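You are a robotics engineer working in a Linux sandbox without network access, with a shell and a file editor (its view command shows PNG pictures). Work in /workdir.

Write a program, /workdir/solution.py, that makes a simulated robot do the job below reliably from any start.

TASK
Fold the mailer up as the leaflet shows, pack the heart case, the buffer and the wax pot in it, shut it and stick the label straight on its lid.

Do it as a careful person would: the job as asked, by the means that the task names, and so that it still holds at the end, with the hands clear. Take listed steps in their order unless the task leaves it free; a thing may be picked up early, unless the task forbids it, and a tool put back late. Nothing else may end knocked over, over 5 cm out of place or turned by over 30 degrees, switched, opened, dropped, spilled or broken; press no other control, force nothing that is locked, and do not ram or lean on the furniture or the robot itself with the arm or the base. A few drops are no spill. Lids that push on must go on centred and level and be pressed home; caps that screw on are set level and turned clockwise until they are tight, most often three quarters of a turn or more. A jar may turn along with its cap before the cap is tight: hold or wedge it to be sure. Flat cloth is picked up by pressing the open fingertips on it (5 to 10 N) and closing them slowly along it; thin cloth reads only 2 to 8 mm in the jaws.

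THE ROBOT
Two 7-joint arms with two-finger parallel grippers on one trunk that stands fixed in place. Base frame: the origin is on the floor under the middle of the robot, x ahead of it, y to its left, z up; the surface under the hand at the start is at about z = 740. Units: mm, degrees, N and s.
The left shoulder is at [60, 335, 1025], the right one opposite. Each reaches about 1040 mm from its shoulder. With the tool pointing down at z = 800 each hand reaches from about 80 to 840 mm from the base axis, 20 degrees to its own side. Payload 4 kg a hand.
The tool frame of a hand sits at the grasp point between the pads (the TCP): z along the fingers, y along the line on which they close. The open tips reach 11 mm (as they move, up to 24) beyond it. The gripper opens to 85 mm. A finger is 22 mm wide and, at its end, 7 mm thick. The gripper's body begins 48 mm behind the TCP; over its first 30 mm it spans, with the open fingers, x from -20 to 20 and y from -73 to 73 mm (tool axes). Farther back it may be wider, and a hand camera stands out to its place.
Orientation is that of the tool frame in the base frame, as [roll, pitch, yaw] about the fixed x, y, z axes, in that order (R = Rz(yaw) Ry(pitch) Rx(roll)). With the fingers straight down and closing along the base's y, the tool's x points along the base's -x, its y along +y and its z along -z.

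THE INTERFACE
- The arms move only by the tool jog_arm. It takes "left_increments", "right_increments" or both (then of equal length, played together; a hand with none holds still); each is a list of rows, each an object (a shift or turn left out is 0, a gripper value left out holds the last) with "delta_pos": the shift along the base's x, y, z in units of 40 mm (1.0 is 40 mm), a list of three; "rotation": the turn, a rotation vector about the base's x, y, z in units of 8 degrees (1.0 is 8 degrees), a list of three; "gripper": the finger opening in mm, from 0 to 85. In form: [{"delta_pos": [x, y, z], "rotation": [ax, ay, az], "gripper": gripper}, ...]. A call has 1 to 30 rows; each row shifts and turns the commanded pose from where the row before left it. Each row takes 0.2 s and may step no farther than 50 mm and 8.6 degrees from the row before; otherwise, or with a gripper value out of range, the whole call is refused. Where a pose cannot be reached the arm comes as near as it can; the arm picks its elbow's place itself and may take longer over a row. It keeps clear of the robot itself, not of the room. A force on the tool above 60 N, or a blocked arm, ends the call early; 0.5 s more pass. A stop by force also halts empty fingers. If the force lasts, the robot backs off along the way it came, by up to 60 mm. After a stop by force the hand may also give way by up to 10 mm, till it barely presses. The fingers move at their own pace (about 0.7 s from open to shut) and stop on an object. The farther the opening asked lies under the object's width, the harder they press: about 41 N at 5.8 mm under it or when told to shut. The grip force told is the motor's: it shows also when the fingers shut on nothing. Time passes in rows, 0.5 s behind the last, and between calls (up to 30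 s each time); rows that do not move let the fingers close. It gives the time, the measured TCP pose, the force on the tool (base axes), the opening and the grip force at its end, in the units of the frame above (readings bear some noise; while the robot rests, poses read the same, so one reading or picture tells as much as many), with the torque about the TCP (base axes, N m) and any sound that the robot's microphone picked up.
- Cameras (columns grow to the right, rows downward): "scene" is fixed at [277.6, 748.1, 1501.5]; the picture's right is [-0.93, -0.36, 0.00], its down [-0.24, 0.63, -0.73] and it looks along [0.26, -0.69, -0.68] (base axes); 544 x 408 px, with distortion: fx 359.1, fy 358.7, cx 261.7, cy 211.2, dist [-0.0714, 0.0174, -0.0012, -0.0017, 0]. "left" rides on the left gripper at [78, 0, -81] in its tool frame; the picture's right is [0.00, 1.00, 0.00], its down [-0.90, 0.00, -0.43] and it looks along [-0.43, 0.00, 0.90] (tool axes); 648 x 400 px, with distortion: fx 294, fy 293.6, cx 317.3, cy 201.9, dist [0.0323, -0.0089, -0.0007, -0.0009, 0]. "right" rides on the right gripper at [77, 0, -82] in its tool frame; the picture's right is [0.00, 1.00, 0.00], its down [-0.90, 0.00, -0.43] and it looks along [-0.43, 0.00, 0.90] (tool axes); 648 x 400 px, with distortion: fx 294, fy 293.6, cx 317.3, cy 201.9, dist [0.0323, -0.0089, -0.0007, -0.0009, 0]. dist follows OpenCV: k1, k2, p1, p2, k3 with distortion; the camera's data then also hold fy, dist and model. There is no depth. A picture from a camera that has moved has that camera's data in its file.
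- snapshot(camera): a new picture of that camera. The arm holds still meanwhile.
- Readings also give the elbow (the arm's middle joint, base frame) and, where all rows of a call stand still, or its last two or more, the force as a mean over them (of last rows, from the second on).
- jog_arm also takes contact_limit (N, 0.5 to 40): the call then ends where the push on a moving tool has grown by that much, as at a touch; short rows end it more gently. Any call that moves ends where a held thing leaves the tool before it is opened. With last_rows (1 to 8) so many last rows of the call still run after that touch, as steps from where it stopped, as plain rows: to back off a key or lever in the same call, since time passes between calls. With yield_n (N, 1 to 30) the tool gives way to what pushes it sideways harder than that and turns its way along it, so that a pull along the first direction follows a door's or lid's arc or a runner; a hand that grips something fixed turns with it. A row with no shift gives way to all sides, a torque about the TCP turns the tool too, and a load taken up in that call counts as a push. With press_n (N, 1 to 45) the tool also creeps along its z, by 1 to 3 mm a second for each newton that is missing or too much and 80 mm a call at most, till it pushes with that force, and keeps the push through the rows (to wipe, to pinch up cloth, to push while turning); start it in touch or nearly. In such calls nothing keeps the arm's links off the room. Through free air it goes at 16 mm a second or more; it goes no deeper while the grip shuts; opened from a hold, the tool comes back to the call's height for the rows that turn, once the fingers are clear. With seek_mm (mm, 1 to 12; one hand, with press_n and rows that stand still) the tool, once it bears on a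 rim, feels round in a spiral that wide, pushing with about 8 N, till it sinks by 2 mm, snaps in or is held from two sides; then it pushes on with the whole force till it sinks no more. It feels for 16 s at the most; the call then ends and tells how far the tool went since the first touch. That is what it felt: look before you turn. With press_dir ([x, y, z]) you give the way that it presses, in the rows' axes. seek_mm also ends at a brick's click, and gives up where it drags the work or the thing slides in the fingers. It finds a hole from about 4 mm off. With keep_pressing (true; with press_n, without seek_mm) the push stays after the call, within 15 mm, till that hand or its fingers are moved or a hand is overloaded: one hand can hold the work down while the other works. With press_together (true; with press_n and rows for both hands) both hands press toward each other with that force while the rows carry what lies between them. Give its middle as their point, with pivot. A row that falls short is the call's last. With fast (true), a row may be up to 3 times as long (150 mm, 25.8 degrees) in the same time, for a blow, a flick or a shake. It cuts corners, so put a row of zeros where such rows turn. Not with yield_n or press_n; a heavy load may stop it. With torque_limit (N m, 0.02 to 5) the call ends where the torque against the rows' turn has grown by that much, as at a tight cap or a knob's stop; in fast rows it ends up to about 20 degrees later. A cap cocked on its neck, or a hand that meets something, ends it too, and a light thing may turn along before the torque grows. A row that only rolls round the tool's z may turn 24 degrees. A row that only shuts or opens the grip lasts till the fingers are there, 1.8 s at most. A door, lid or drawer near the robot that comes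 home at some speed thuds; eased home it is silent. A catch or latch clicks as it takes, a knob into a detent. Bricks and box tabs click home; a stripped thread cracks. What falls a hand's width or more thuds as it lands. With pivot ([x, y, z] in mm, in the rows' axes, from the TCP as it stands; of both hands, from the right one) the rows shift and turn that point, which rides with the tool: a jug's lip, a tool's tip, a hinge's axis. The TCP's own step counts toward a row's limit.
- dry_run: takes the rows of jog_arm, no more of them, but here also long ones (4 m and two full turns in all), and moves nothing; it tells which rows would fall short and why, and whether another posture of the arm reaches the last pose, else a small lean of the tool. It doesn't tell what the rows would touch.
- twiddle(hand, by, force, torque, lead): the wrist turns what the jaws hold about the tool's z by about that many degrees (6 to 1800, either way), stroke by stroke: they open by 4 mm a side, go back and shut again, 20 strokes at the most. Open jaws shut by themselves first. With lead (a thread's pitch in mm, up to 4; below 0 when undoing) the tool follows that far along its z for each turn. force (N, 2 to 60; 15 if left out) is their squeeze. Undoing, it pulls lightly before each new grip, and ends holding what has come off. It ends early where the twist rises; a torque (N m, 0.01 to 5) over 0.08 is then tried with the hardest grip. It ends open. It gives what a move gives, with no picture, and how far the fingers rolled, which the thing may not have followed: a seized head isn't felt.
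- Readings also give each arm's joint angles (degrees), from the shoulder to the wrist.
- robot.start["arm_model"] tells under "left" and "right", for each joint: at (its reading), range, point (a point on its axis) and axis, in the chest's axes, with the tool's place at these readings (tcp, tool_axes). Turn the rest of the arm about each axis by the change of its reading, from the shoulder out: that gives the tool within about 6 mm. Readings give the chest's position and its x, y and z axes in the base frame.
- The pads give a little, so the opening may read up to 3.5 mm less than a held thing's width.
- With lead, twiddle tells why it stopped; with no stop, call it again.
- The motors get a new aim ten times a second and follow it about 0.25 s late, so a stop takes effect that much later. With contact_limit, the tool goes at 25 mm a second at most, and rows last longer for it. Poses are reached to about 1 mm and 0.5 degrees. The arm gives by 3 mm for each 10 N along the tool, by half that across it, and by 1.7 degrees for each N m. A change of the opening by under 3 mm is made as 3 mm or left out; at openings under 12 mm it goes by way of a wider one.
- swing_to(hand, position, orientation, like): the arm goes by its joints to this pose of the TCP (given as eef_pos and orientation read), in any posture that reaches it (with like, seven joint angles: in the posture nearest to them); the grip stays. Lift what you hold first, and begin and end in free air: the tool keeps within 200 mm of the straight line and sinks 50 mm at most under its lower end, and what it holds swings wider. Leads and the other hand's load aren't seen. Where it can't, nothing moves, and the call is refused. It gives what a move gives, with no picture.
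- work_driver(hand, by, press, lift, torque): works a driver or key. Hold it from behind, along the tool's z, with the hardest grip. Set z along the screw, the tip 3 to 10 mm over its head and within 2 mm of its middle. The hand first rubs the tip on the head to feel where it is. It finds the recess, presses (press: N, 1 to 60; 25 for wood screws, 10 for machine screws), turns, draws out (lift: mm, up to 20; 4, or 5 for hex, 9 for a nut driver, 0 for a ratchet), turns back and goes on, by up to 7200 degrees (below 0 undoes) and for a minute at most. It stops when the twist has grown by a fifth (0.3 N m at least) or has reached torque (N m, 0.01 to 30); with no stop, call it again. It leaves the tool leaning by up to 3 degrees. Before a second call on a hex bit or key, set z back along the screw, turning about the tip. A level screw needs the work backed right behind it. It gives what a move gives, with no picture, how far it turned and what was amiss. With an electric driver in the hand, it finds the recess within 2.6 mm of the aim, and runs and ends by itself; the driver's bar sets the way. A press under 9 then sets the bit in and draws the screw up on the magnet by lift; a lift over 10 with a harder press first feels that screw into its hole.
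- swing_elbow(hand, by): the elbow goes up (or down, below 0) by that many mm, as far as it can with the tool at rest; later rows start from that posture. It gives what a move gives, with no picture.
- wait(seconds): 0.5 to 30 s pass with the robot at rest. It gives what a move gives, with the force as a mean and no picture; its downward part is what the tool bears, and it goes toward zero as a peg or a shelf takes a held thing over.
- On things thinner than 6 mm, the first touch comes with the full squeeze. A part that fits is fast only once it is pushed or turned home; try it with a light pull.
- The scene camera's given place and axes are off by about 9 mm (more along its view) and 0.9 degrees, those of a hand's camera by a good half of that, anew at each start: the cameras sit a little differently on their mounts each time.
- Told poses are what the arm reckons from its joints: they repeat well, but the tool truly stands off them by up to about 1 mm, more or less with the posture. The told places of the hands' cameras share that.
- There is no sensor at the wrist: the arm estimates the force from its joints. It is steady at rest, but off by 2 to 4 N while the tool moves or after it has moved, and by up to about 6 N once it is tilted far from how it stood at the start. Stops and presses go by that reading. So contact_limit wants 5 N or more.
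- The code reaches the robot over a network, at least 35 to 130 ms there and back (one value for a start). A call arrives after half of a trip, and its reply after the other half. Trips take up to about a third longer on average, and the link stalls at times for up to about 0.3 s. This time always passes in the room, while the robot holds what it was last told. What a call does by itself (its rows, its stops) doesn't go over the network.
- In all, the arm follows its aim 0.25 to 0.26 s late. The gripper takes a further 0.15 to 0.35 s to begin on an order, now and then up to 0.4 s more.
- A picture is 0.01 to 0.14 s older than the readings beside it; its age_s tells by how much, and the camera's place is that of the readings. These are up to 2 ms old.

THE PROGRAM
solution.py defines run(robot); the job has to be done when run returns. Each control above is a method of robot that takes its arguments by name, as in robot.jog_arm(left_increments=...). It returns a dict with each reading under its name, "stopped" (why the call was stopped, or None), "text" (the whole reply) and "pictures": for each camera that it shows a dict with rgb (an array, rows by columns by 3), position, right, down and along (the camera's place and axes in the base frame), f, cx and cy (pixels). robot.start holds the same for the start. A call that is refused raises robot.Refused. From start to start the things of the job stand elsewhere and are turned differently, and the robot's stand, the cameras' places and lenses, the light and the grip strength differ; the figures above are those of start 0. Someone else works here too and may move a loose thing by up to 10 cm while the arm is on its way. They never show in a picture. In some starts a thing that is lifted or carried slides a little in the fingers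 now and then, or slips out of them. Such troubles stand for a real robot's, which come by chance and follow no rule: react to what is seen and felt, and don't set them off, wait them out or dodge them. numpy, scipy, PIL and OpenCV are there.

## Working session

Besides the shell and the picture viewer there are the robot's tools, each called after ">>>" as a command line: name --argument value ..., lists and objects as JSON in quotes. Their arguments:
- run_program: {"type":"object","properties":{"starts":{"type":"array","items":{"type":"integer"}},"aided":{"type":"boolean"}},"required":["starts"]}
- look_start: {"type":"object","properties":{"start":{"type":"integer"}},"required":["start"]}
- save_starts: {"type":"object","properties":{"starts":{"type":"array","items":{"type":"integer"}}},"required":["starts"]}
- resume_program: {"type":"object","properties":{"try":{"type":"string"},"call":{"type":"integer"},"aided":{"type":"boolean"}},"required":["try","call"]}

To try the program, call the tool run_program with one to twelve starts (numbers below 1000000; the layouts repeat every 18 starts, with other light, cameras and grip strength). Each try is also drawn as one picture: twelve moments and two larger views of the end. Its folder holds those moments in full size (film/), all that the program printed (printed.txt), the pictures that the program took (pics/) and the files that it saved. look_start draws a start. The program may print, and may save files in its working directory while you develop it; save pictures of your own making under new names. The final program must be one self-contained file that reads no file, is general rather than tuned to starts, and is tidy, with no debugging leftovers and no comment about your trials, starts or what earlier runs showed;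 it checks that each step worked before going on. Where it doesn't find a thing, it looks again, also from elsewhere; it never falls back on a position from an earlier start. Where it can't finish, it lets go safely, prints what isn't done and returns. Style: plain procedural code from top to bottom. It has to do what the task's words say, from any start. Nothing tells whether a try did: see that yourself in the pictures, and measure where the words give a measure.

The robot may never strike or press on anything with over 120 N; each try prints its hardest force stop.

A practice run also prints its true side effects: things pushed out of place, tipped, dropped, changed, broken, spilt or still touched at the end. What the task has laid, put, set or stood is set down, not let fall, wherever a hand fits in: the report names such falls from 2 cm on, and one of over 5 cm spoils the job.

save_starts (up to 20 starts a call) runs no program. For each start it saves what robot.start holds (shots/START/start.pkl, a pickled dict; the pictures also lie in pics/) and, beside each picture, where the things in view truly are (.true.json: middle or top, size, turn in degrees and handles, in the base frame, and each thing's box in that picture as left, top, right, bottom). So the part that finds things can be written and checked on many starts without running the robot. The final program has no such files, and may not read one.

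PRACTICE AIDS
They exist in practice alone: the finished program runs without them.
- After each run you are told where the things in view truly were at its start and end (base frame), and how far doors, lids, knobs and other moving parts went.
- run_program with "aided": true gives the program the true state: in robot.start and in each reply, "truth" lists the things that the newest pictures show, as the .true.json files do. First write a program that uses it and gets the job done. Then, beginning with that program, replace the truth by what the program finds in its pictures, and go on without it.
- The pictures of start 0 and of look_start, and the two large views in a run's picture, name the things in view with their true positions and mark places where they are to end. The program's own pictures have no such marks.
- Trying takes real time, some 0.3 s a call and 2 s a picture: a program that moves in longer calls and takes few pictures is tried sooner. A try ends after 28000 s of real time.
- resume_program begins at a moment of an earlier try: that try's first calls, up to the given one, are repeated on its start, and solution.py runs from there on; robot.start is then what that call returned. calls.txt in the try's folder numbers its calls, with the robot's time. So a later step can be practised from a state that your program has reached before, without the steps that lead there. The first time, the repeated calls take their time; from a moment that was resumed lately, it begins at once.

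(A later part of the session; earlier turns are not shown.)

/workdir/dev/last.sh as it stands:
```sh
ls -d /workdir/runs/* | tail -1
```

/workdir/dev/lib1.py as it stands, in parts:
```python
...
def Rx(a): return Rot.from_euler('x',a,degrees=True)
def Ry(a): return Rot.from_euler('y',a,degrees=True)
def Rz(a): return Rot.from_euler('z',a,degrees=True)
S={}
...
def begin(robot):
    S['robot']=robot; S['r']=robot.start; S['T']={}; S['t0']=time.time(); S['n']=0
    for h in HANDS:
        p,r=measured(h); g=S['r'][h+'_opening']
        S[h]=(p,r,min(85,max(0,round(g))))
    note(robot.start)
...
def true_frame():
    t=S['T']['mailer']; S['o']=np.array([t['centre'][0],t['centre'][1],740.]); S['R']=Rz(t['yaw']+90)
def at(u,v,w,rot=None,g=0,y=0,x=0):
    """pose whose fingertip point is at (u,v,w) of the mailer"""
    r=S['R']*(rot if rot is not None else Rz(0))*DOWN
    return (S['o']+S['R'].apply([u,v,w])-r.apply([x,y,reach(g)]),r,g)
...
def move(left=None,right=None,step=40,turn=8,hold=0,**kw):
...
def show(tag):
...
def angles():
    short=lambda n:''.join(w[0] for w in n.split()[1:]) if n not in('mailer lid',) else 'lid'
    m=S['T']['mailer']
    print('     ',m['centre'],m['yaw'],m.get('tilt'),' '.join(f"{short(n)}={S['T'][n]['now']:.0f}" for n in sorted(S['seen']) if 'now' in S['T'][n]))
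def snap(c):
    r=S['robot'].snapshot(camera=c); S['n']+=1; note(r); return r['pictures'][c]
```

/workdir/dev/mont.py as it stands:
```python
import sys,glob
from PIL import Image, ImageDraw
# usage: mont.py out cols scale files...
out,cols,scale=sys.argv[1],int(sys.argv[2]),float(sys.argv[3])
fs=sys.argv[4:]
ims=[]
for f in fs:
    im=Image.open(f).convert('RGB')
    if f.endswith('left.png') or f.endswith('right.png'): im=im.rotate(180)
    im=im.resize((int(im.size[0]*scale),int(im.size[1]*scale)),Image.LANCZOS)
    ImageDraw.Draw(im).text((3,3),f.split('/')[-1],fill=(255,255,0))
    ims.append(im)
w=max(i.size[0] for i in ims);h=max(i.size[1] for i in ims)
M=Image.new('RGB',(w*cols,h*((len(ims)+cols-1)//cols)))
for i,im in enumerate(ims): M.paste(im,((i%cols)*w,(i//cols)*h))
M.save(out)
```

```bash
cd /workdir; R=$(dev/last.sh); head -30 $R/printed.txt; python3 dev/mont.py /tmp/a.png 3 1 $(ls $R/pics/*.png | tail -n +4)
```

```text
#3 t5 down: L[10.1,60.1,4.6] g0 F[0.6,1.7,-0.6] R[-154.6,-45.3,0.1] g0 F[0.6,-2.3,3.5]
      [517.0, -25.0, 741.0] -106.0 0 bw=0 fw=0 lbe=0 lfe=0 liw=-0 llw=0 low=0 lwt=-0 rfe=-0 row=-0
#4 t7 u-146: L[10.1,60.1,4.6] g0 F[0.7,1.6,-0.5] R[-146.6,-44.9,0.2] g0 F[-1.9,0.1,4.5]
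      [517.0, -25.0, 741.0] -106.0 0 bw=0 fw=0 lbe=0 lfe=0 liw=-0 llw=0 low=0 lwt=-0 rfe=-0 row=-0
#5 t8 u-144: L[10.4,60.1,4.6] g0 F[1.3,1.5,-0.6] R[-144.8,-45.1,0.2] g0 F[-3.6,0.3,4.3]
      [517.0, -25.0, 741.0] -106.0 0 bw=-0 fw=0 lbe=0 lfe=0 liw=-0 llw=0 low=0 lwt=-0 rfe=-0 row=0
#6 t9 u-143: L[10.4,60.1,4.6] g0 F[1.4,1.6,-0.6] R[-144.7,-45.0,0.2] g0 F[-4.1,0.1,4.5]
      [517.0, -25.0, 741.0] -106.0 0 bw=0 fw=0 lbe=0 lfe=0 liw=-0 llw=0 low=0 lwt=-0 rfe=-0 row=0
#7 t10 u-142: L[10.5,60.1,4.8] g0 F[2.3,1.6,-0.7] R[-143.2,-45.4,0.1] g0 F[-3.3,0.7,4.4]
      [518.0, -25.0, 741.0] -106.0 0 bw=-0 fw=0 lbe=0 lfe=0 liw=-0 llw=0 low=0 lwt=-0 rfe=0 row=0
#8 t11 u-141: L[10.6,60.3,4.8] g0 F[2.7,1.5,-0.7] R[-142.9,-45.4,0.1] g0 F[-4.0,0.2,4.6]
      [518.0, -25.0, 741.0] -106.0 0 bw=-0 fw=0 lbe=0 lfe=0 liw=-0 llw=0 low=0 lwt=-0 rfe=0 row=0
#9 t12 u-140: L[10.7,60.4,4.8] g0 F[3.0,1.9,-0.7] R[-141.6,-45.3,0.1] g0 F[-4.0,0.2,4.9]
      [519.0, -25.0, 741.0] -106.0 0 bw=0 fw=0 lbe=0 lfe=0 liw=-0 llw=0 low=0 lwt=-0 rfe=0 row=0
#11 t14 a5: L[10.6,60.2,4.8] g0 F[3.0,1.7,-0.5] R[-139.5,-45.3,5.2] g0 F[-2.5,0.2,-0.1]
      [521.0, -26.0, 741.0] -105.0 0 bw=0 fw=2 lbe=0 lfe=0 liw=-0 llw=0 low=0 lwt=-0 rfe=0 row=0
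#12 t16 a10: L[10.6,60.2,4.8] g0 F[3.0,1.7,-0.6] R[-138.9,-45.0,11.1] g0 F[0.6,0.8,0.9]
      [521.0, -26.0, 741.0] -105.0 0 bw=0 fw=1 lbe=0 lfe=0 liw=-0 llw=0 low=0 lwt=-0 rfe=0 row=0
#13 t18 a20: L[10.6,60.2,4.8] g0 F[2.9,1.8,-0.6] R[-135.7,-45.7,23.0] g0 F[0.3,-0.8,0.4]
      [521.0, -26.0, 741.0] -105.0 0 bw=0 fw=1 lbe=0 lfe=0 liw=-0 llw=0 low=0 lwt=-0 rfe=0 row=-0
#14 t20 a30: L[10.6,60.2,4.8] g0 F[2.8,1.7,-0.6] R[-130.2,-44.7,33.9] g0 F[-0.7,0.4,0.2]
      [521.0, -26.0, 741.0] -105.0 0 bw=0 fw=1 lbe=0 lfe=0 liw=-0 llw=0 low=0 lwt=-0 rfe=0 row=-0
#15 t22 a45: L[10.6,60.2,4.8] g0 F[2.7,1.7,-0.5] R[-119.6,-45.0,48.8] g0 F[-0.4,-1.8,1.4]
      [521.0, -26.0, 741.0] -105.0 0 bw=0 fw=1 lbe=0 lfe=0 liw=-0 llw=0 low=0 lwt=-0 rfe=0 row=-0
#17 t24 u-90: L[10.5,60.1,4.8] g0 F[2.8,1.6,-0.5] R[-89.4,-45.2,52.2] g0 F[-0.8,0.9,1.4]
      [521.0, -26.0, 741.0] -105.0 0 bw=0 fw=1 lbe=0 lfe=0 liw=-0 low=0 lwt=-0 rfe=0 row=0 rwt=-0
#18 t25 u-72: L[10.5,60.1,4.8] g0 F[2.8,1.6,-0.5] R[-71.2,-45.2,52.1] g0 F[-0.6,-1.2,2.9]
      [521.0, -26.0, 741.0] -105.0 0 bw=0 fw=1 lbe=0 lfe=0 liw=-0 low=0 lwt=-0 rfe=0 row=0 rwt=-0
#19 t28 back: L[10.5,60.1,4.8] g0 F[2.8,1.6,-0.4] R[-139.0,-45.1,52.4] g0 F[-0.3,1.0,0.0]
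      [521.0, -26.0, 741.0] -105.0 0 bw=0 fw=1 lbe=0 lfe=0 liw=-0 llw=0 low=0 lwt=-0 rfe=0 row=0
```

View /tmp/a.png

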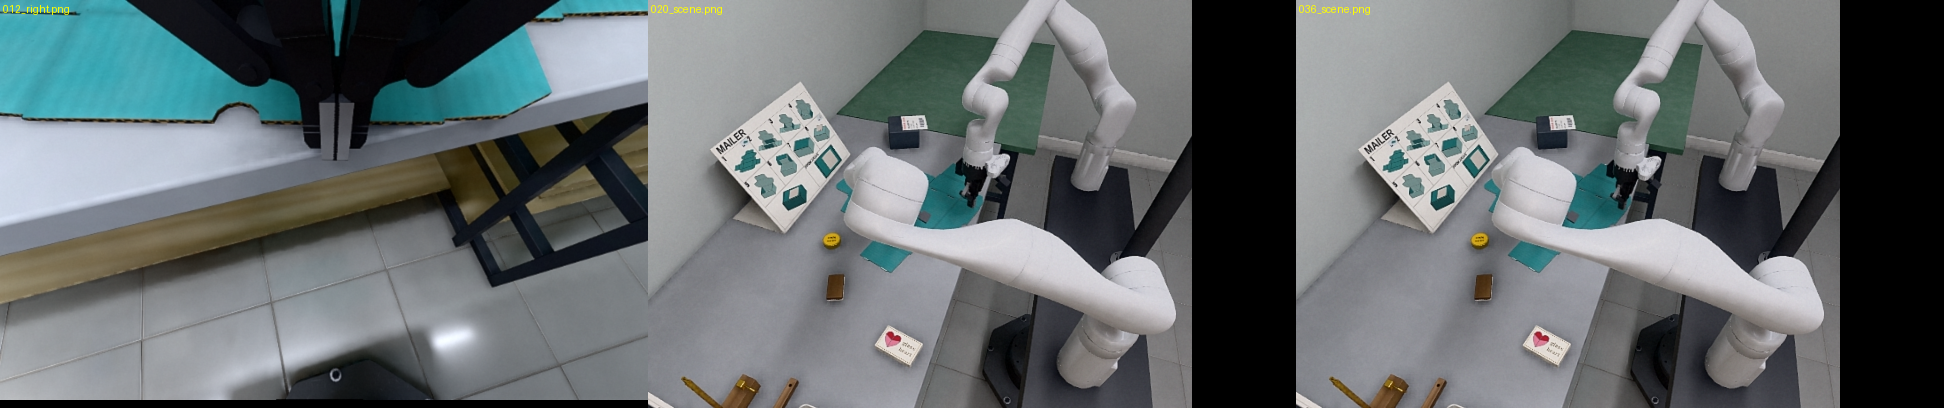

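```bash
cd /workdir; cat dev/lib1.py > solution.py; cat >> solution.py <<'EOF'
def arc(a,L,u0): return u0-L*np.cos(np.radians(a)), L*np.sin(np.radians(a))
def run(robot):
    begin(robot); true_frame()
    LR=Rx(-30)
    V=25
    move(left=at(35,45,100,LR),right=at(-152,V,100,Rx(0)))
    move(left=at(35,45,15,LR),right=at(-152,V,12))
    move(left=at(35,45,0,LR),right=at(-152,V,-0.5),step=8,hold=1); show('down')
    move(right=at(-143,V,-0.5),step=3,hold=1); show(f'push')
    for a in [3,6,10,20,30,45]:
        u,w=arc(a,73,-70)
        move(right=at(u,V,w-1),step=3); show(f'a{a}')
        if a==10: snap('right')
    if S['T']['mailer front wall']['now']<20: return
    for u in [-90,-72]:
        move(right=at(u,V,52),step=10); show(f'u{u}')
    move(right=at(-130,V,52),step=20,hold=2); show('back')
    print('real',time.time()-S['t0'])
EOF
```

```text
(no output)
```

>>> run_program --starts '[0]' --aided true

```text
start 0: the program ran to its end; ended at 14 s after 11 calls; force stops 0; side effects: pk box is still touched; picture: runs/006_start0/film.png
truly, at the start (base frame, mm): mailer middle [517.0, -25.0, 741.0], turned -106.0 degrees; heart case middle [440.0, 416.0, 748.0], turned 170.0 degrees; mailer inside top [520.0, -26.0, 743.0], turned -106.0 degrees; buffer middle [646.0, 325.0, 748.0], turned 115.0 degrees; wax pot middle [730.0, 192.0, 748.0], turned 25.0 degrees; label middle [691.0, -386.0, 815.0], turned -65.0 degrees; mailer right outer wall middle [478.0, -155.0, 741.0], turned to -0.0 degrees (shut 90.0, open 0.0); mailer right wall top middle [467.0, -194.0, 741.0], turned to 0.0 degrees (shut 90.0, open 0.0); mailer right back ear middle [573.0, -168.0, 741.0], turned to 0.0 degrees (shut 90.0, open 0.0); mailer right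 inner wall middle [455.0, -233.0, 741.0], turned to 0.0 degrees (shut 90.0, open 0.0); mailer right front ear middle [391.0, -114.0, 741.0], turned to -0.0 degrees (shut 90.0, open 0.0); mailer back wall middle [609.0, -52.0, 741.0], turned to -0.0 degrees (shut 90.0, open 0.0); mailer right lid wing middle [667.0, -189.0, 741.0], turned to 0.0 degrees (shut 90.0, open 0.0); mailer left front ear middle [460.0, 119.0, 741.0], turned to -0.0 degrees (shut 90.0, open 0.0); mailer front wall middle [424.0, 2.0, 741.0], turned to -0.0 degrees (shut 90.0, open 0.0); mailer lid middle [700.0, -79.0, 741.0], turned to -0.0 degrees (shut 90.0, open 0.0)
truly, at the end (base frame, mm): mailer middle [518.0, -26.0, 741.0], turned -106.0 degrees; heart case middle [440.0, 416.0, 748.0], turned 170.0 degrees; mailer inside top [522.0, -27.0, 743.0], turned -106.0 degrees; buffer middle [646.0, 325.0, 748.0], turned 115.0 degrees; wax pot middle [730.0, 192.0, 748.0], turned 25.0 degrees; label middle [691.0, -386.0, 815.0], turned -65.0 degrees; mailer front wall middle [425.0, 1.0, 742.0], turned to 0.9 degrees (shut 90.0, open 0.0); mailer back wall middle [611.0, -53.0, 741.0], turned to 0.0 degrees (shut 90.0, open 0.0); mailer left outer wall middle [556.0, 105.0, 741.0], turned to 0.0 degrees (shut 90.0, open 0.0); mailer left back ear middle [643.0, 64.0, 742.0], turned to 0.0 degrees (shut 90.0, open 0.0); mailer left front ear middle [460.0, 118.0, 742.0], turned to 0.0 degrees (shut 90.0, open 0.0); mailer left wall top middle [567.0, 144.0, 742.0], turned to -0.0 degrees (shut 90.0, open 0.0); mailer right front ear middle [392.0, -115.0, 742.0], turned to -0.0 degrees (shut 90.0, open 0.0); mailer left inner wall middle [579.0, 183.0, 742.0], turned to -0.0 degrees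 (shut 90.0, open 0.0); mailer lid middle [702.0, -79.0, 742.0], turned to -0.0 degrees (shut 90.0, open 0.0); mailer left lid wing middle [733.0, 31.0, 742.0], turned to 0.0 degrees (shut 90.0, open 0.0)
truly, parts that move: mailer right outer wall turns from 90 (shut) to 0 (open) degrees: -0 at the start, -0 to -0 on the way, -0 at the end; mailer right wall top turns from 90 (shut) to 0 (open) degrees: 0 at the start, 0 to 0 on the way, 0 at the end; mailer right back ear turns from 90 (shut) to 0 (open) degrees: 0 at the start, 0 to 0 on the way, 0 at the end; mailer right inner wall turns from 90 (shut) to 0 (open) degrees: 0 at the start, 0 to 0 on the way, 0 at the end; mailer right front ear turns from 90 (shut) to 0 (open) degrees: -0 at the start, -0 to -0 on the way, -0 at the end; mailer back wall turns from 90 (shut) to 0 (open) degrees: -0 at the start, -0 to -0 on the way, 0 at the end; mailer right lid wing turns from 90 (shut) to 0 (open) degrees: 0 at the start, 0 to 0 on the way, 0 at the end; mailer left front ear turns from 90 (shut) to 0 (open) degrees: -0 at the start, -0 to -0 on the way, 0 at the end
#3 t5 down: L[35.8,44.6,4.0] g0 F[-1.1,2.3,4.7] R[-152.3,25.0,0.2] g0 F[0.9,-1.5,2.6]
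      [517.0, -25.0, 741.0] -106.0 0 bw=0 fw=-0 lbe=0 lfe=0 liw=-0 llw=0 low=0 lwt=-0 lid=0 rfe=-0
#4 t6 push: L[35.9,44.6,4.0] g0 F[-0.9,2.1,4.6] R[-144.4,24.6,0.2] g0 F[-2.2,0.6,2.0]
      [517.0, -25.0, 741.0] -106.0 0 bw=0 fw=-0 lbe=0 lfe=0 liw=-0 llw=0 low=0 lwt=-0 lid=0 rfe=-0
#5 t7 a3: L[36.7,44.8,4.1] g0 F[0.0,2.1,4.0] R[-143.4,24.7,2.8] g0 F[-0.9,0.5,1.3]
      [518.0, -25.0, 741.0] -106.0 0 bw=0 fw=1 lbe=0 lfe=0 liw=-0 llw=0 low=0 lwt=-0 lid=-0 rfe=0
#6 t8 a6: L[36.7,44.8,4.0] g0 F[-0.1,2.1,4.2] R[-143.3,24.3,6.8] g0 F[-1.1,0.6,1.1]
      [518.0, -25.0, 741.0] -106.0 0 bw=0 fw=1 lbe=0 lfe=0 liw=-0 llw=0 low=0 lwt=-0 lid=-0 rfe=-0
#7 t9 a10: L[36.7,44.8,4.0] g0 F[0.0,2.1,4.2] R[-142.5,25.2,11.7] g0 F[-0.0,0.1,1.0]
      [518.0, -25.0, 741.0] -106.0 0 bw=0 fw=1 lbe=0 lfe=0 liw=-0 llw=0 low=0 lwt=-0 lid=-0 rfe=-0
#9 t11 a20: L[36.7,44.8,4.0] g0 F[0.3,2.1,3.9] R[-139.6,24.5,24.6] g0 F[-1.8,-0.3,0.6]
      [518.0, -25.0, 741.0] -106.0 0 bw=0 fw=1 lbe=0 lfe=0 liw=-0 llw=0 low=0 lwt=-0 lid=-0 rfe=-0
#10 t12 a30: L[36.7,44.7,4.1] g0 F[0.0,2.1,4.2] R[-134.2,24.3,36.2] g0 F[-1.3,0.7,1.7]
      [518.0, -26.0, 741.0] -106.0 0 bw=0 fw=1 lbe=0 lfe=0 liw=-0 llw=0 low=0 lwt=-0 lid=-0 rfe=-0
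#11 t14 a45: L[36.7,44.7,4.0] g0 F[0.0,2.1,4.0] R[-122.5,23.9,51.1] g0 F[-0.5,-1.7,1.2]
      [518.0, -26.0, 741.0] -106.0 0 bw=0 fw=1 lbe=0 lfe=0 liw=-0 llw=0 low=0 lwt=-0 lid=-0 rfe=-0
```

```bash
cd /workdir; cat dev/lib1.py > solution.py; cat >> solution.py <<'EOF'
def arc(a,L,u0): return u0-L*np.cos(np.radians(a)), L*np.sin(np.radians(a))
def run(robot):
    begin(robot); true_frame()
    LR=Rx(-20)
    V=25
    move(left=at(35,45,100,LR),right=at(-152,V,100,Rx(0)))
    move(left=at(35,45,15,LR),right=at(-152,V,12))
    move(left=at(35,45,-10,LR),right=at(-152,V,-0.5),step=8,hold=1); show('down')
    move(right=at(-141,V,-0.5),step=3,hold=1); show(f'push')
    move(right=at(-137,V,-0.5),step=3,hold=1); show(f'push')
    for a in [2,4,6,10,20,30,45]:
        u,w=arc(a,73,-63)
        move(right=at(u,V,w-1),step=3); show(f'a{a}')
        if a==10:
            snap('right')
            if S['T']['mailer front wall']['now']<4: return
    if S['T']['mailer front wall']['now']<20: return
    for u in [-90,-72]:
        move(right=at(u,V,52),step=10); show(f'u{u}')
    move(right=at(-130,V,52),step=20,hold=2); show('back')
    print('real',time.time()-S['t0'])
EOF
```

```text
(no output)
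```

>>> run_program --starts '[0]' --aided true

```text
start 0: the program ran to its end; ended at 16 s after 13 calls; force stops 0; side effects: pk box is still touched; picture: runs/007_start0/film.png
truly, at the start (base frame, mm): mailer middle [517.0, -25.0, 741.0], turned -106.0 degrees; heart case middle [440.0, 416.0, 748.0], turned 170.0 degrees; mailer inside top [520.0, -26.0, 743.0], turned -106.0 degrees; buffer middle [646.0, 325.0, 748.0], turned 115.0 degrees; wax pot middle [730.0, 192.0, 748.0], turned 25.0 degrees; label middle [691.0, -386.0, 815.0], turned -65.0 degrees; mailer right outer wall middle [478.0, -155.0, 741.0], turned to -0.0 degrees (shut 90.0, open 0.0); mailer right wall top middle [467.0, -194.0, 741.0], turned to 0.0 degrees (shut 90.0, open 0.0); mailer right back ear middle [573.0, -168.0, 741.0], turned to 0.0 degrees (shut 90.0, open 0.0); mailer right inner wall middle [455.0, -233.0, 741.0], turned to 0.0 degrees (shut 90.0, open 0.0); mailer right front ear middle [391.0, -114.0, 741.0], turned to -0.0 degrees (shut 90.0, open 0.0); mailer back wall middle [609.0, -52.0, 741.0], turned to -0.0 degrees (shut 90.0, open 0.0); mailer right lid wing middle [667.0, -189.0, 741.0], turned to 0.0 degrees (shut 90.0, open 0.0); mailer left front ear middle [460.0, 119.0, 741.0], turned to -0.0 degrees (shut 90.0, open 0.0); mailer front wall middle [424.0, 2.0, 741.0], turned to -0.0 degrees (shut 90.0, open 0.0); mailer lid middle [700.0, -79.0, 741.0], turned to -0.0 degrees (shut 90.0, open 0.0)
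truly, at the end (base frame, mm): mailer middle [521.0, -27.0, 741.0], turned -106.0 degrees; heart case middle [440.0, 416.0, 748.0], turned 170.0 degrees; mailer inside top [524.0, -28.0, 743.0], turned -106.0 degrees; buffer middle [646.0, 325.0, 748.0], turned 115.0 degrees; wax pot middle [730.0, 192.0, 748.0], turned 25.0 degrees; mailer front wall middle [428.0, 0.0, 742.0], turned to 0.0 degrees (shut 90.0, open 0.0); mailer back wall middle [613.0, -54.0, 741.0], turned to 0.0 degrees (shut 90.0, open 0.0); mailer left outer wall middle [558.0, 104.0, 741.0], turned to 0.0 degrees (shut 90.0, open 0.0); mailer left back ear middle [645.0, 64.0, 742.0], turned to 0.0 degrees (shut 90.0, open 0.0); mailer left front ear middle [463.0, 116.0, 742.0], turned to 0.0 degrees (shut 90.0, open 0.0); mailer left wall top middle [569.0, 143.0, 742.0], turned to -0.0 degrees (shut 90.0, open 0.0); mailer right front ear middle [396.0, -117.0, 742.0], turned to 0.0 degrees (shut 90.0, open 0.0); mailer lid middle [705.0, -80.0, 742.0], turned to 0.0 degrees (shut 90.0, open 0.0); mailer left inner wall middle [580.0, 182.0, 742.0], turned to -0.0 degrees (shut 90.0, open 0.0); mailer left lid wing middle [736.0, 31.0, 742.0], turned to 0.0 degrees (shut 90.0, open 0.0); mailer right back ear middle [578.0, -170.0, 742.0], turned to 0.0 degrees (shut 90.0, open 0.0)
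truly, parts that move: mailer right outer wall turns from 90 (shut) to 0 (open) degrees: -0 at the start, -0 to -0 on the way, -0 at the end; mailer right wall top turns from 90 (shut) to 0 (open) degrees: 0 at the start, 0 to 0 on the way, 0 at the end; mailer right back ear turns from 90 (shut) to 0 (open) degrees: 0 at the start, 0 to 0 on the way, 0 at the end; mailer right inner wall turns from 90 (shut) to 0 (open) degrees: 0 at the start, 0 to 0 on the way, 0 at the end; mailer right front ear turns from 90 (shut) to 0 (open) degrees: -0 at the start, -0 to -0 on the way, 0 at the end; mailer back wall turns from 90 (shut) to 0 (open) degrees: -0 at the start, -0 to -0 on the way, 0 at the end; mailer right lid wing turns from 90 (shut) to 0 (open) degrees: 0 at the start, 0 to 0 on the way, 0 at the end; mailer left front ear turns from 90 (shut) to 0 (open) degrees: -0 at the start, -0 to -0 on the way, 0 at the end
#3 t5 down: L[35.6,44.5,2.9] g0 F[-6.1,4.8,18.3] R[-152.8,25.0,0.2] g0 F[0.2,-0.2,2.7]
      [517.0, -25.0, 741.0] -106.0 0 bw=0 fw=-0 lbe=0 lfe=0 liw=-0 llw=0 low=0 lwt=-0 lid=-0 rfe=-0
#4 t7 push: L[36.1,44.3,2.9] g0 F[-4.8,3.8,18.1] R[-144.1,24.4,0.1] g0 F[-3.7,1.0,3.9]
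      [517.0, -25.0, 741.0] -106.0 0 bw=0 fw=-0 lbe=0 lfe=0 liw=-0 llw=0 low=0 lwt=-0 lid=-0 rfe=-0
#5 t8 push: L[37.8,44.3,2.9] g0 F[-1.6,3.1,16.9] R[-142.3,24.2,0.1] g0 F[-6.7,-1.0,5.3]
      [519.0, -26.0, 741.0] -106.0 0 bw=0 fw=-0 lbe=0 lfe=0 liw=-0 llw=0 low=0 lwt=-0 lid=-0 rfe=0
#6 t9 a2: L[38.4,44.3,3.1] g0 F[-0.5,2.7,16.7] R[-141.4,24.0,0.1] g0 F[-6.7,-0.3,1.0]
      [520.0, -26.0, 741.0] -106.0 0 bw=0 fw=0 lbe=0 lfe=0 liw=-0 llw=0 low=0 lwt=-0 lid=-0 rfe=0
#7 t9 a4: L[38.7,44.3,3.1] g0 F[-0.4,2.5,16.6] R[-141.0,23.5,2.6] g0 F[-7.3,-1.0,0.7]
      [520.0, -26.0, 741.0] -106.0 0 bw=0 fw=2 lbe=0 lfe=0 liw=-0 llw=0 low=0 lwt=-0 lid=-0 rfe=0
#8 t10 a6: L[38.7,44.3,3.1] g0 F[-0.1,2.4,16.3] R[-141.0,23.4,5.0] g0 F[-7.5,-1.5,-1.3]
      [520.0, -26.0, 741.0] -106.0 0 bw=0 fw=4 lbe=0 lfe=0 liw=-0 llw=0 low=0 lwt=-0 lid=-0 rfe=0
#9 t11 a10: L[38.9,44.3,3.1] g0 F[0.1,2.2,16.3] R[-140.1,23.2,9.3] g0 F[-6.0,-0.6,-0.5]
      [520.0, -27.0, 741.0] -106.0 0 bw=0 fw=7 lbe=0 lfe=0 liw=-0 llw=0 low=0 lwt=-0 lid=-0 rfe=0
#11 t13 a20: L[39.4,44.1,3.2] g0 F[0.6,1.9,16.0] R[-132.1,23.7,24.0] g0 F[-0.4,0.1,0.9]
      [521.0, -27.0, 741.0] -106.0 0 bw=0 fw=0 lbe=0 lfe=0 liw=-0 llw=0 low=0 lwt=-0 lid=0 rfe=0
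#12 t14 a30: L[39.4,44.1,3.2] g0 F[0.6,2.2,16.0] R[-127.8,24.2,35.3] g0 F[-0.4,-1.1,0.9]
      [521.0, -27.0, 741.0] -106.0 0 bw=0 fw=0 lbe=0 lfe=0 liw=-0 llw=0 low=0 lwt=-0 lid=0 rfe=0
#13 t16 a45: L[39.4,44.1,3.2] g0 F[0.6,1.9,16.0] R[-116.1,23.6,51.0] g0 F[-2.9,-1.0,-0.5]
      [521.0, -27.0, 741.0] -106.0 0 bw=0 fw=0 lbe=0 lfe=0 liw=-0 llw=0 low=0 lwt=-0 lid=0 rfe=0
```

```bash
cd /workdir; sed -i "s/\['now'\]:.0f}/['now']:.1f}/; s/for n in sorted(S\['seen'\]) if 'now' in S\['T'\]\[n\]))/for n in sorted(S['seen']) if abs(S['T'][n].get('now',0))>0.25))/" dev/lib1.py; cat dev/lib1.py > solution.py; cat >> solution.py <<'EOF'
def arc(a,L,u0): return u0-L*np.cos(np.radians(a)), L*np.sin(np.radians(a))
def run(robot):
    begin(robot); true_frame()
    LR=Rx(-20)
    V=25
    move(left=at(35,45,100,LR),right=at(-152,V,100,Rx(0)))
    move(left=at(35,45,15,LR),right=at(-152,V,12))
    move(left=at(35,45,-10,LR),right=at(-152,V,-1),step=8); show('down')
    move(right=at(-135,V,-1),step=4); show(f'push')
    move(right=at(-134,V,12),step=6); show(f'lift')
    move(right=at(-152,V,12),step=6); show(f'back')
    move(right=[at(-152,V,0),at(-135,V,0)],step=6); show(f'push')
    move(right=at(-130,V,27),step=9); show(f'lift')
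    move(right=at(-152,V,27),step=8); show(f'back')
    a=S['T']['mailer front wall']['now']
    if a<3: return
    move(right=[at(-152,V,2),at(-135,V,2),at(-115,V,30)],step=8); show(f'push')
    move(right=at(-150,V,20),step=10); show(f'back')
    move(right=at(-100,V,35),step=10); show(f'push')
    move(right=at(-150,V,20),step=15); show(f'back')
    for u in [-72,-55,-40]:
        move(right=at(u,V,48),step=15); show(f'u{u}')
        move(right=at(-140,V,35),step=25); show('back')
    robot.wait(seconds=5)
    move(right=at(-141,V,35),step=25); show('later')
    print('real',time.time()-S['t0'])
EOF
```

```text
(no output)
```

>>> run_program --starts '[0]' --aided true

```text
start 0: the program ran to its end; ended at 13 s after 9 calls; force stops 0; side effects: pk box is still touched; picture: runs/008_start0/film.png
truly, at the start (base frame, mm): mailer middle [517.0, -25.0, 741.0], turned -106.0 degrees; heart case middle [440.0, 416.0, 748.0], turned 170.0 degrees; mailer inside top [520.0, -26.0, 743.0], turned -106.0 degrees; buffer middle [646.0, 325.0, 748.0], turned 115.0 degrees; wax pot middle [730.0, 192.0, 748.0], turned 25.0 degrees; label middle [691.0, -386.0, 815.0], turned -65.0 degrees; mailer right outer wall middle [478.0, -155.0, 741.0], turned to -0.0 degrees (shut 90.0, open 0.0); mailer right wall top middle [467.0, -194.0, 741.0], turned to 0.0 degrees (shut 90.0, open 0.0); mailer right back ear middle [573.0, -168.0, 741.0], turned to 0.0 degrees (shut 90.0, open 0.0); mailer right inner wall middle [455.0, -233.0, 741.0], turned to 0.0 degrees (shut 90.0, open 0.0); mailer right front ear middle [391.0, -114.0, 741.0], turned to -0.0 degrees (shut 90.0, open 0.0); mailer back wall middle [609.0, -52.0, 741.0], turned to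 -0.0 degrees (shut 90.0, open 0.0); mailer right lid wing middle [667.0, -189.0, 741.0], turned to 0.0 degrees (shut 90.0, open 0.0); mailer left front ear middle [460.0, 119.0, 741.0], turned to -0.0 degrees (shut 90.0, open 0.0); mailer front wall middle [424.0, 2.0, 741.0], turned to -0.0 degrees (shut 90.0, open 0.0); mailer lid middle [700.0, -79.0, 741.0], turned to -0.0 degrees (shut 90.0, open 0.0)
truly, at the end (base frame, mm): mailer middle [521.0, -27.0, 741.0], turned -106.0 degrees; heart case middle [440.0, 416.0, 748.0], turned 170.0 degrees; mailer inside top [525.0, -28.0, 743.0], turned -106.0 degrees; buffer middle [646.0, 325.0, 748.0], turned 115.0 degrees; wax pot middle [730.0, 192.0, 748.0], turned 25.0 degrees; mailer front wall middle [429.0, -1.0, 742.0], turned to 0.1 degrees (shut 90.0, open 0.0); mailer back wall middle [614.0, -53.0, 741.0], turned to 0.0 degrees (shut 90.0, open 0.0); mailer left outer wall middle [558.0, 104.0, 741.0], turned to 0.0 degrees (shut 90.0, open 0.0); mailer left back ear middle [646.0, 64.0, 742.0], turned to 0.0 degrees (shut 90.0, open 0.0); mailer left front ear middle [463.0, 116.0, 742.0], turned to 0.0 degrees (shut 90.0, open 0.0); mailer left wall top middle [570.0, 143.0, 742.0], turned to -0.0 degrees (shut 90.0, open 0.0); mailer lid middle [705.0, -79.0, 742.0], turned to -0.0 degrees (shut 90.0, open 0.0); mailer right front ear middle [397.0, -118.0, 742.0], turned to 0.0 degrees (shut 90.0, open 0.0); mailer left inner wall middle [581.0, 182.0, 742.0], turned to -0.0 degrees (shut 90.0, open 0.0); mailer left lid wing middle [736.0, 31.0, 742.0], turned to 0.0 degrees (shut 90.0, open 0.0); mailer right back ear middle [580.0, -170.0, 742.0], turned to 0.0 degrees (shut 90.0, open 0.0)
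truly, parts that move: mailer right outer wall turns from 90 (shut) to 0 (open) degrees: -0 at the start, -0 to -0 on the way, -0 at the end; mailer right wall top turns from 90 (shut) to 0 (open) degrees: 0 at the start, 0 to 0 on the way, 0 at the end; mailer right back ear turns from 90 (shut) to 0 (open) degrees: 0 at the start, 0 to 0 on the way, 0 at the end; mailer right inner wall turns from 90 (shut) to 0 (open) degrees: 0 at the start, 0 to 0 on the way, 0 at the end; mailer right front ear turns from 90 (shut) to 0 (open) degrees: -0 at the start, -0 to -0 on the way, 0 at the end; mailer back wall turns from 90 (shut) to 0 (open) degrees: -0 at the start, -0 to -0 on the way, 0 at the end; mailer right lid wing turns from 90 (shut) to 0 (open) degrees: 0 at the start, 0 to 0 on the way, 0 at the end; mailer left front ear turns from 90 (shut) to 0 (open) degrees: -0 at the start, -0 to -0 on the way, 0 at the end
#3 t5 down: L[35.9,44.1,3.0] g0 F[-5.9,3.7,18.7] R[-152.5,24.9,0.0] g0 F[-0.0,0.4,1.7]
      [517.0, -25.0, 741.0] -106.0 0 
#4 t7 push: L[38.2,44.1,2.8] g0 F[-0.9,3.2,16.9] R[-141.5,24.5,0.3] g0 F[-7.9,-0.1,5.1]
      [520.0, -26.0, 741.0] -106.0 0 
#5 t8 lift: L[39.1,44.0,2.9] g0 F[0.5,2.5,16.5] R[-139.4,23.4,10.3] g0 F[-7.0,0.2,0.0]
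      [521.0, -27.0, 741.0] -106.0 0 fw=7.6
#6 t9 back: L[39.1,44.0,2.9] g0 F[0.4,2.7,16.7] R[-152.7,24.2,12.5] g0 F[0.5,-0.3,0.7]
      [521.0, -27.0, 741.0] -106.0 0 
#7 t11 push: L[39.2,44.0,2.9] g0 F[0.5,2.4,16.6] R[-140.0,25.0,0.2] g0 F[-7.7,0.2,1.0]
      [521.0, -27.0, 741.0] -106.0 0 
#8 t12 lift: L[39.6,43.9,2.9] g0 F[0.9,2.1,16.4] R[-130.3,24.8,27.0] g0 F[0.4,1.1,1.0]
      [521.0, -27.0, 741.0] -106.0 0 
#9 t13 back: L[39.6,43.9,2.9] g0 F[1.2,2.1,16.3] R[-152.5,24.9,27.2] g0 F[-2.7,0.1,0.7]
      [521.0, -27.0, 741.0] -106.0 0
```

```bash
cd /workdir; cat dev/lib1.py > solution.py; cat >> solution.py <<'EOF'
def arc(a,L,u0): return u0-L*np.cos(np.radians(a)), L*np.sin(np.radians(a))
def fw(): return S['T']['mailer front wall']['now']
def run(robot):
    begin(robot); true_frame()
    LR=Ry(25); G=50; Y=G/2+3.5
    move(left=at(30,100,120,LR,85),right=at(-152,0,100,g=G))
    move(left=at(30,0,15,LR,85),right=at(-152,0,12,g=G))
    move(left=at(30,0,-14,LR,85),right=at(-152,0,-0.5,Rz(-5),g=G),step=8); show('down')
    # finger A is at +v
    move(right=at(-135,Y,-0.5,Rz(-5),g=G,y=Y),step=4); show(f'push')
    move(right=at(-135-5,-Y,-0.5,Rz(-5)*Rx(10),g=G,y=-Y),turn=3); show(f'roll')
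    move(right=at(-134,-Y,0,Rz(5)*Rx(10),g=G,y=-Y),turn=3); show(f'yaw')
    for u,w in [(-133,6),(-131,14),(-127,22),(-115,30)]:
        move(right=at(u,-Y,w,Rz(5)*Rx(10),g=G,y=-Y),step=5); show(f'lift')
    snap('right')
    move(right=at(-155,0,20,g=G),step=10); show(f'back')
    if fw()<3: return
    move(right=at(-100,0,35,g=G),step=10); show(f'push')
    move(right=at(-150,0,20,g=G),step=15); show(f'back')
    for u in [-72,-55]:
        move(right=at(u,0,48,g=G),step=15); show(f'u{u}')
        move(right=at(-140,0,35,g=G),step=25); show('back')
    robot.wait(seconds=5)
    move(right=at(-141,0,35,g=G),step=25); show('later')
    print('real',time.time()-S['t0'])
EOF
```

```text
(no output)
```

>>> run_program --starts '[0]' --aided true

```text
start 0: the program ran to its end; ended at 33 s after 20 calls; force stops 0; side effects: pk box is still touched; picture: runs/009_start0/film.png
truly, at the start (base frame, mm): mailer middle [517.0, -25.0, 741.0], turned -106.0 degrees; heart case middle [440.0, 416.0, 748.0], turned 170.0 degrees; mailer inside top [520.0, -26.0, 743.0], turned -106.0 degrees; buffer middle [646.0, 325.0, 748.0], turned 115.0 degrees; wax pot middle [730.0, 192.0, 748.0], turned 25.0 degrees; label middle [691.0, -386.0, 815.0], turned -65.0 degrees; mailer right outer wall middle [478.0, -155.0, 741.0], turned to -0.0 degrees (shut 90.0, open 0.0); mailer right wall top middle [467.0, -194.0, 741.0], turned to 0.0 degrees (shut 90.0, open 0.0); mailer right back ear middle [573.0, -168.0, 741.0], turned to 0.0 degrees (shut 90.0, open 0.0); mailer right inner wall middle [455.0, -233.0, 741.0], turned to 0.0 degrees (shut 90.0, open 0.0); mailer right front ear middle [391.0, -114.0, 741.0], turned to -0.0 degrees (shut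 90.0, open 0.0); mailer back wall middle [609.0, -52.0, 741.0], turned to -0.0 degrees (shut 90.0, open 0.0); mailer right lid wing middle [667.0, -189.0, 741.0], turned to 0.0 degrees (shut 90.0, open 0.0); mailer left front ear middle [460.0, 119.0, 741.0], turned to -0.0 degrees (shut 90.0, open 0.0); mailer front wall middle [424.0, 2.0, 741.0], turned to -0.0 degrees (shut 90.0, open 0.0); mailer lid middle [700.0, -79.0, 741.0], turned to -0.0 degrees (shut 90.0, open 0.0)
truly, at the end (base frame, mm): mailer middle [523.0, -27.0, 741.0], turned -106.0 degrees; heart case middle [440.0, 416.0, 748.0], turned 170.0 degrees; mailer inside top [527.0, -28.0, 743.0], turned -106.0 degrees; buffer middle [646.0, 325.0, 748.0], turned 115.0 degrees; wax pot middle [730.0, 192.0, 748.0], turned 25.0 degrees; mailer back wall middle [615.0, -54.0, 741.0], turned to 0.0 degrees (shut 90.0, open 0.0); mailer front wall middle [431.0, 0.0, 749.0], turned to 11.9 degrees (shut 90.0, open 0.0); mailer left back ear middle [648.0, 63.0, 742.0], turned to 0.0 degrees (shut 90.0, open 0.0); mailer right back ear middle [580.0, -170.0, 742.0], turned to 0.2 degrees (shut 90.0, open 0.0); mailer left outer wall middle [561.0, 104.0, 742.0], turned to 0.4 degrees (shut 90.0, open 0.0); mailer right outer wall middle [484.0, -157.0, 742.0], turned to 0.1 degrees (shut 90.0, open 0.0); mailer lid middle [706.0, -81.0, 741.0], turned to -0.0 degrees (shut 90.0, open 0.0); mailer right front ear middle [398.0, -117.0, 749.0], turned to 0.2 degrees (shut 90.0, open 0.0); mailer left front ear middle [466.0, 116.0, 749.0], turned to -0.0 degrees (shut 90.0, open 0.0); mailer left wall top middle [573.0, 143.0, 742.0], turned to -0.1 degrees (shut 90.0, open 0.0); mailer right wall top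 middle [473.0, -197.0, 742.0], turned to -0.1 degrees (shut 90.0, open 0.0)
truly, parts that move: mailer right outer wall turns from 90 (shut) to 0 (open) degrees: -0 at the start, -0 to 0.3 on the way, 0.1 at the end; mailer right wall top turns from 90 (shut) to 0 (open) degrees: 0 at the start, -0.1 to 0 on the way, -0.1 at the end; mailer right back ear turns from 90 (shut) to 0 (open) degrees: 0 at the start, 0 to 0.2 on the way, 0.2 at the end; mailer right inner wall turns from 90 (shut) to 0 (open) degrees: 0 at the start, 0 to 0 on the way, 0 at the end; mailer right front ear turns from 90 (shut) to 0 (open) degrees: -0 at the start, -0 to 0.3 on the way, 0.2 at the end; mailer back wall turns from 90 (shut) to 0 (open) degrees: -0 at the start, -0 to 0.1 on the way, 0 at the end; mailer right lid wing turns from 90 (shut) to 0 (open) degrees: 0 at the start, 0 to 0 on the way, 0 at the end; mailer left front ear turns from 90 (shut) to 0 (open) degrees: -0 at the start, -0 to -0 on the way, -0 at the end
-1.6,0.7]
    the right forearm leant on something, up to 19 N
      [519.0, -26.0, 741.0] -107.0 0 low=0.5 rfe=0.3 row=0.3
#5 t11 roll: L[33.2,-0.4,6.7] g86 F[-6.5,1.8,30.1] R[-142.5,-0.1,5.1] g50 F[-8.1,1.0,2.6]
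    the right forearm leant on something, up to 12 N
      [520.0, -26.0, 741.0] -107.0 0 fw=7.1 low=0.5 rfe=0.3
#6 t12 yaw: L[33.3,-0.5,6.7] g86 F[-5.7,1.3,29.7] R[-143.0,-1.8,5.4] g50 F[-8.5,-0.8,3.3]
      [520.0, -26.0, 741.0] -107.0 0 fw=6.8 low=0.5
#7 t13 lift: L[33.7,-0.6,6.7] g86 F[-4.6,1.0,29.0] R[-141.8,-2.4,10.0] g50 F[-10.3,-2.5,-1.1]
      [520.0, -27.0, 741.0] -106.0 0 fw=10.6 low=0.5
#8 t14 lift: L[34.1,-0.6,6.8] g86 F[-4.6,0.9,29.4] R[-140.2,-2.8,17.4] g50 F[-9.0,-5.0,-1.0]
      [520.0, -27.0, 742.0] -106.0 0 fw=16.3 low=0.5
#9 t15 lift: L[34.2,-0.6,6.8] g86 F[-4.1,0.9,29.1] R[-136.8,-2.5,26.1] g50 F[-11.7,-2.2,1.3]
      [521.0, -27.0, 741.0] -106.0 0 fw=23.6 low=0.5
#10 t16 lift: L[36.4,0.0,6.4] g86 F[0.9,0.2,27.3] R[-129.2,-2.3,36.9] g51 F[-20.0,-4.5,6.2]
      [523.0, -27.0, 741.0] -106.0 0 fw=32.6 low=0.5
#12 t18 back: L[36.3,0.0,6.4] g86 F[0.0,0.3,27.7] R[-156.1,-1.1,21.4] g50 F[-0.1,-0.1,0.3]
      [523.0, -27.0, 741.0] -106.0 0 fw=11.9 low=0.5
STOP stopped in row 6 (left hand): the arm was blocked (hand on something outside); the commanded pose is now the measured one
#13 t20 push: L[36.6,-0.7,7.2] g86 F[-2.2,-0.7,1.0] R[-111.6,-0.1,33.6] g50 F[-1.5,1.2,2.0]
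    stops so far: 1
      [523.0, -27.0, 741.0] -106.0 0 fw=11.9 low=0.5
#14 t21 back: L[36.4,-0.4,7.1] g86 F[-1.2,-1.0,1.7] R[-149.3,-0.1,19.4] g50 F[0.0,0.0,2.8]
    stops so far: 1
      [523.0, -27.0, 741.0] -106.0 0 fw=11.9 low=0.4
#15 t23 u-72: L[36.3,-0.3,7.1] g86 F[-1.7,-0.6,1.9] R[-110.5,-0.4,33.6] g50 F[-0.1,1.4,1.1]
    stops so far: 1
      [523.0, -27.0, 741.0] -106.0 0 fw=11.9 low=0.4
#16 t24 back: L[36.3,-0.3,7.1] g86 F[-1.3,-0.9,1.8] R[-178.4,-1.4,20.8] g50 F[-0.2,0.9,1.8]
    stops so far: 1
      [523.0, -27.0, 741.0] -106.0 0 fw=11.9 low=0.4
#17 t26 u-55: L[36.3,-0.3,7.1] g86 F[-2.0,-0.4,1.9] R[-111.3,-0.0,31.3] g50 F[0.5,1.9,1.8]
    stops so far: 1
      [523.0, -27.0, 741.0] -106.0 0 fw=11.9 low=0.4
#18 t27 back: L[36.3,-0.3,7.1] g86 F[-1.3,-0.8,2.0] R[-195.4,-0.8,18.5] g50 F[-0.1,0.3,2.3]
    stops so far: 1
      [523.0, -27.0, 741.0] -106.0 0 fw=11.9 low=0.4
#19 t33 later: L[36.3,-0.3,7.1] g86 F[-1.5,-0.6,2.1] R[-197.4,-0.3,18.3] g50 F[-0.1,0.3,1.4]
    stops so far: 1
      [523.0, -27.0, 741.0] -106.0 0 fw=11.9 low=0.4
real 66.1512598991394
```

```bash
cd /workdir; R=$(dev/last.sh); head -8 $R/printed.txt; ls $R/film; python3 dev/mont.py /tmp/a.png 3 1 $(ls $R/film/*.png | sed -n '5p;8p') $(ls $R/pics/*.png | tail -n +4)
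```

```text
#3 t8 down: L[32.2,-0.5,6.7] g86 F[-10.9,0.4,31.8] R[-152.2,-1.3,0.5] g50 F[-1.6,0.7,1.4]
    the right forearm leant on something, up to 6 N
      [519.0, -26.0, 741.0] -106.0 0 low=0.6 rfe=0.3 row=0.3
#4 t9 push: L[33.0,0.4,6.5] g86 F[-10.7,-0.8,32.0] R[-143.9,-0.7,0.3] g50 F[-6.3,-1.6,0.7]
    the right forearm leant on something, up to 19 N
      [519.0, -26.0, 741.0] -107.0 0 low=0.5 rfe=0.3 row=0.3
#5 t11 roll: L[33.2,-0.4,6.7] g86 F[-6.5,1.8,30.1] R[-142.5,-0.1,5.1] g50 F[-8.1,1.0,2.6]
    the right forearm leant on something, up to 12 N
00_0s.png
01_7s.png
02_7s.png
03_12s.png
04_12s.png
05_18s.png
06_18s.png
07_24s.png
08_24s.png
09_33s.png
10_33s.png
11_33s.png
```

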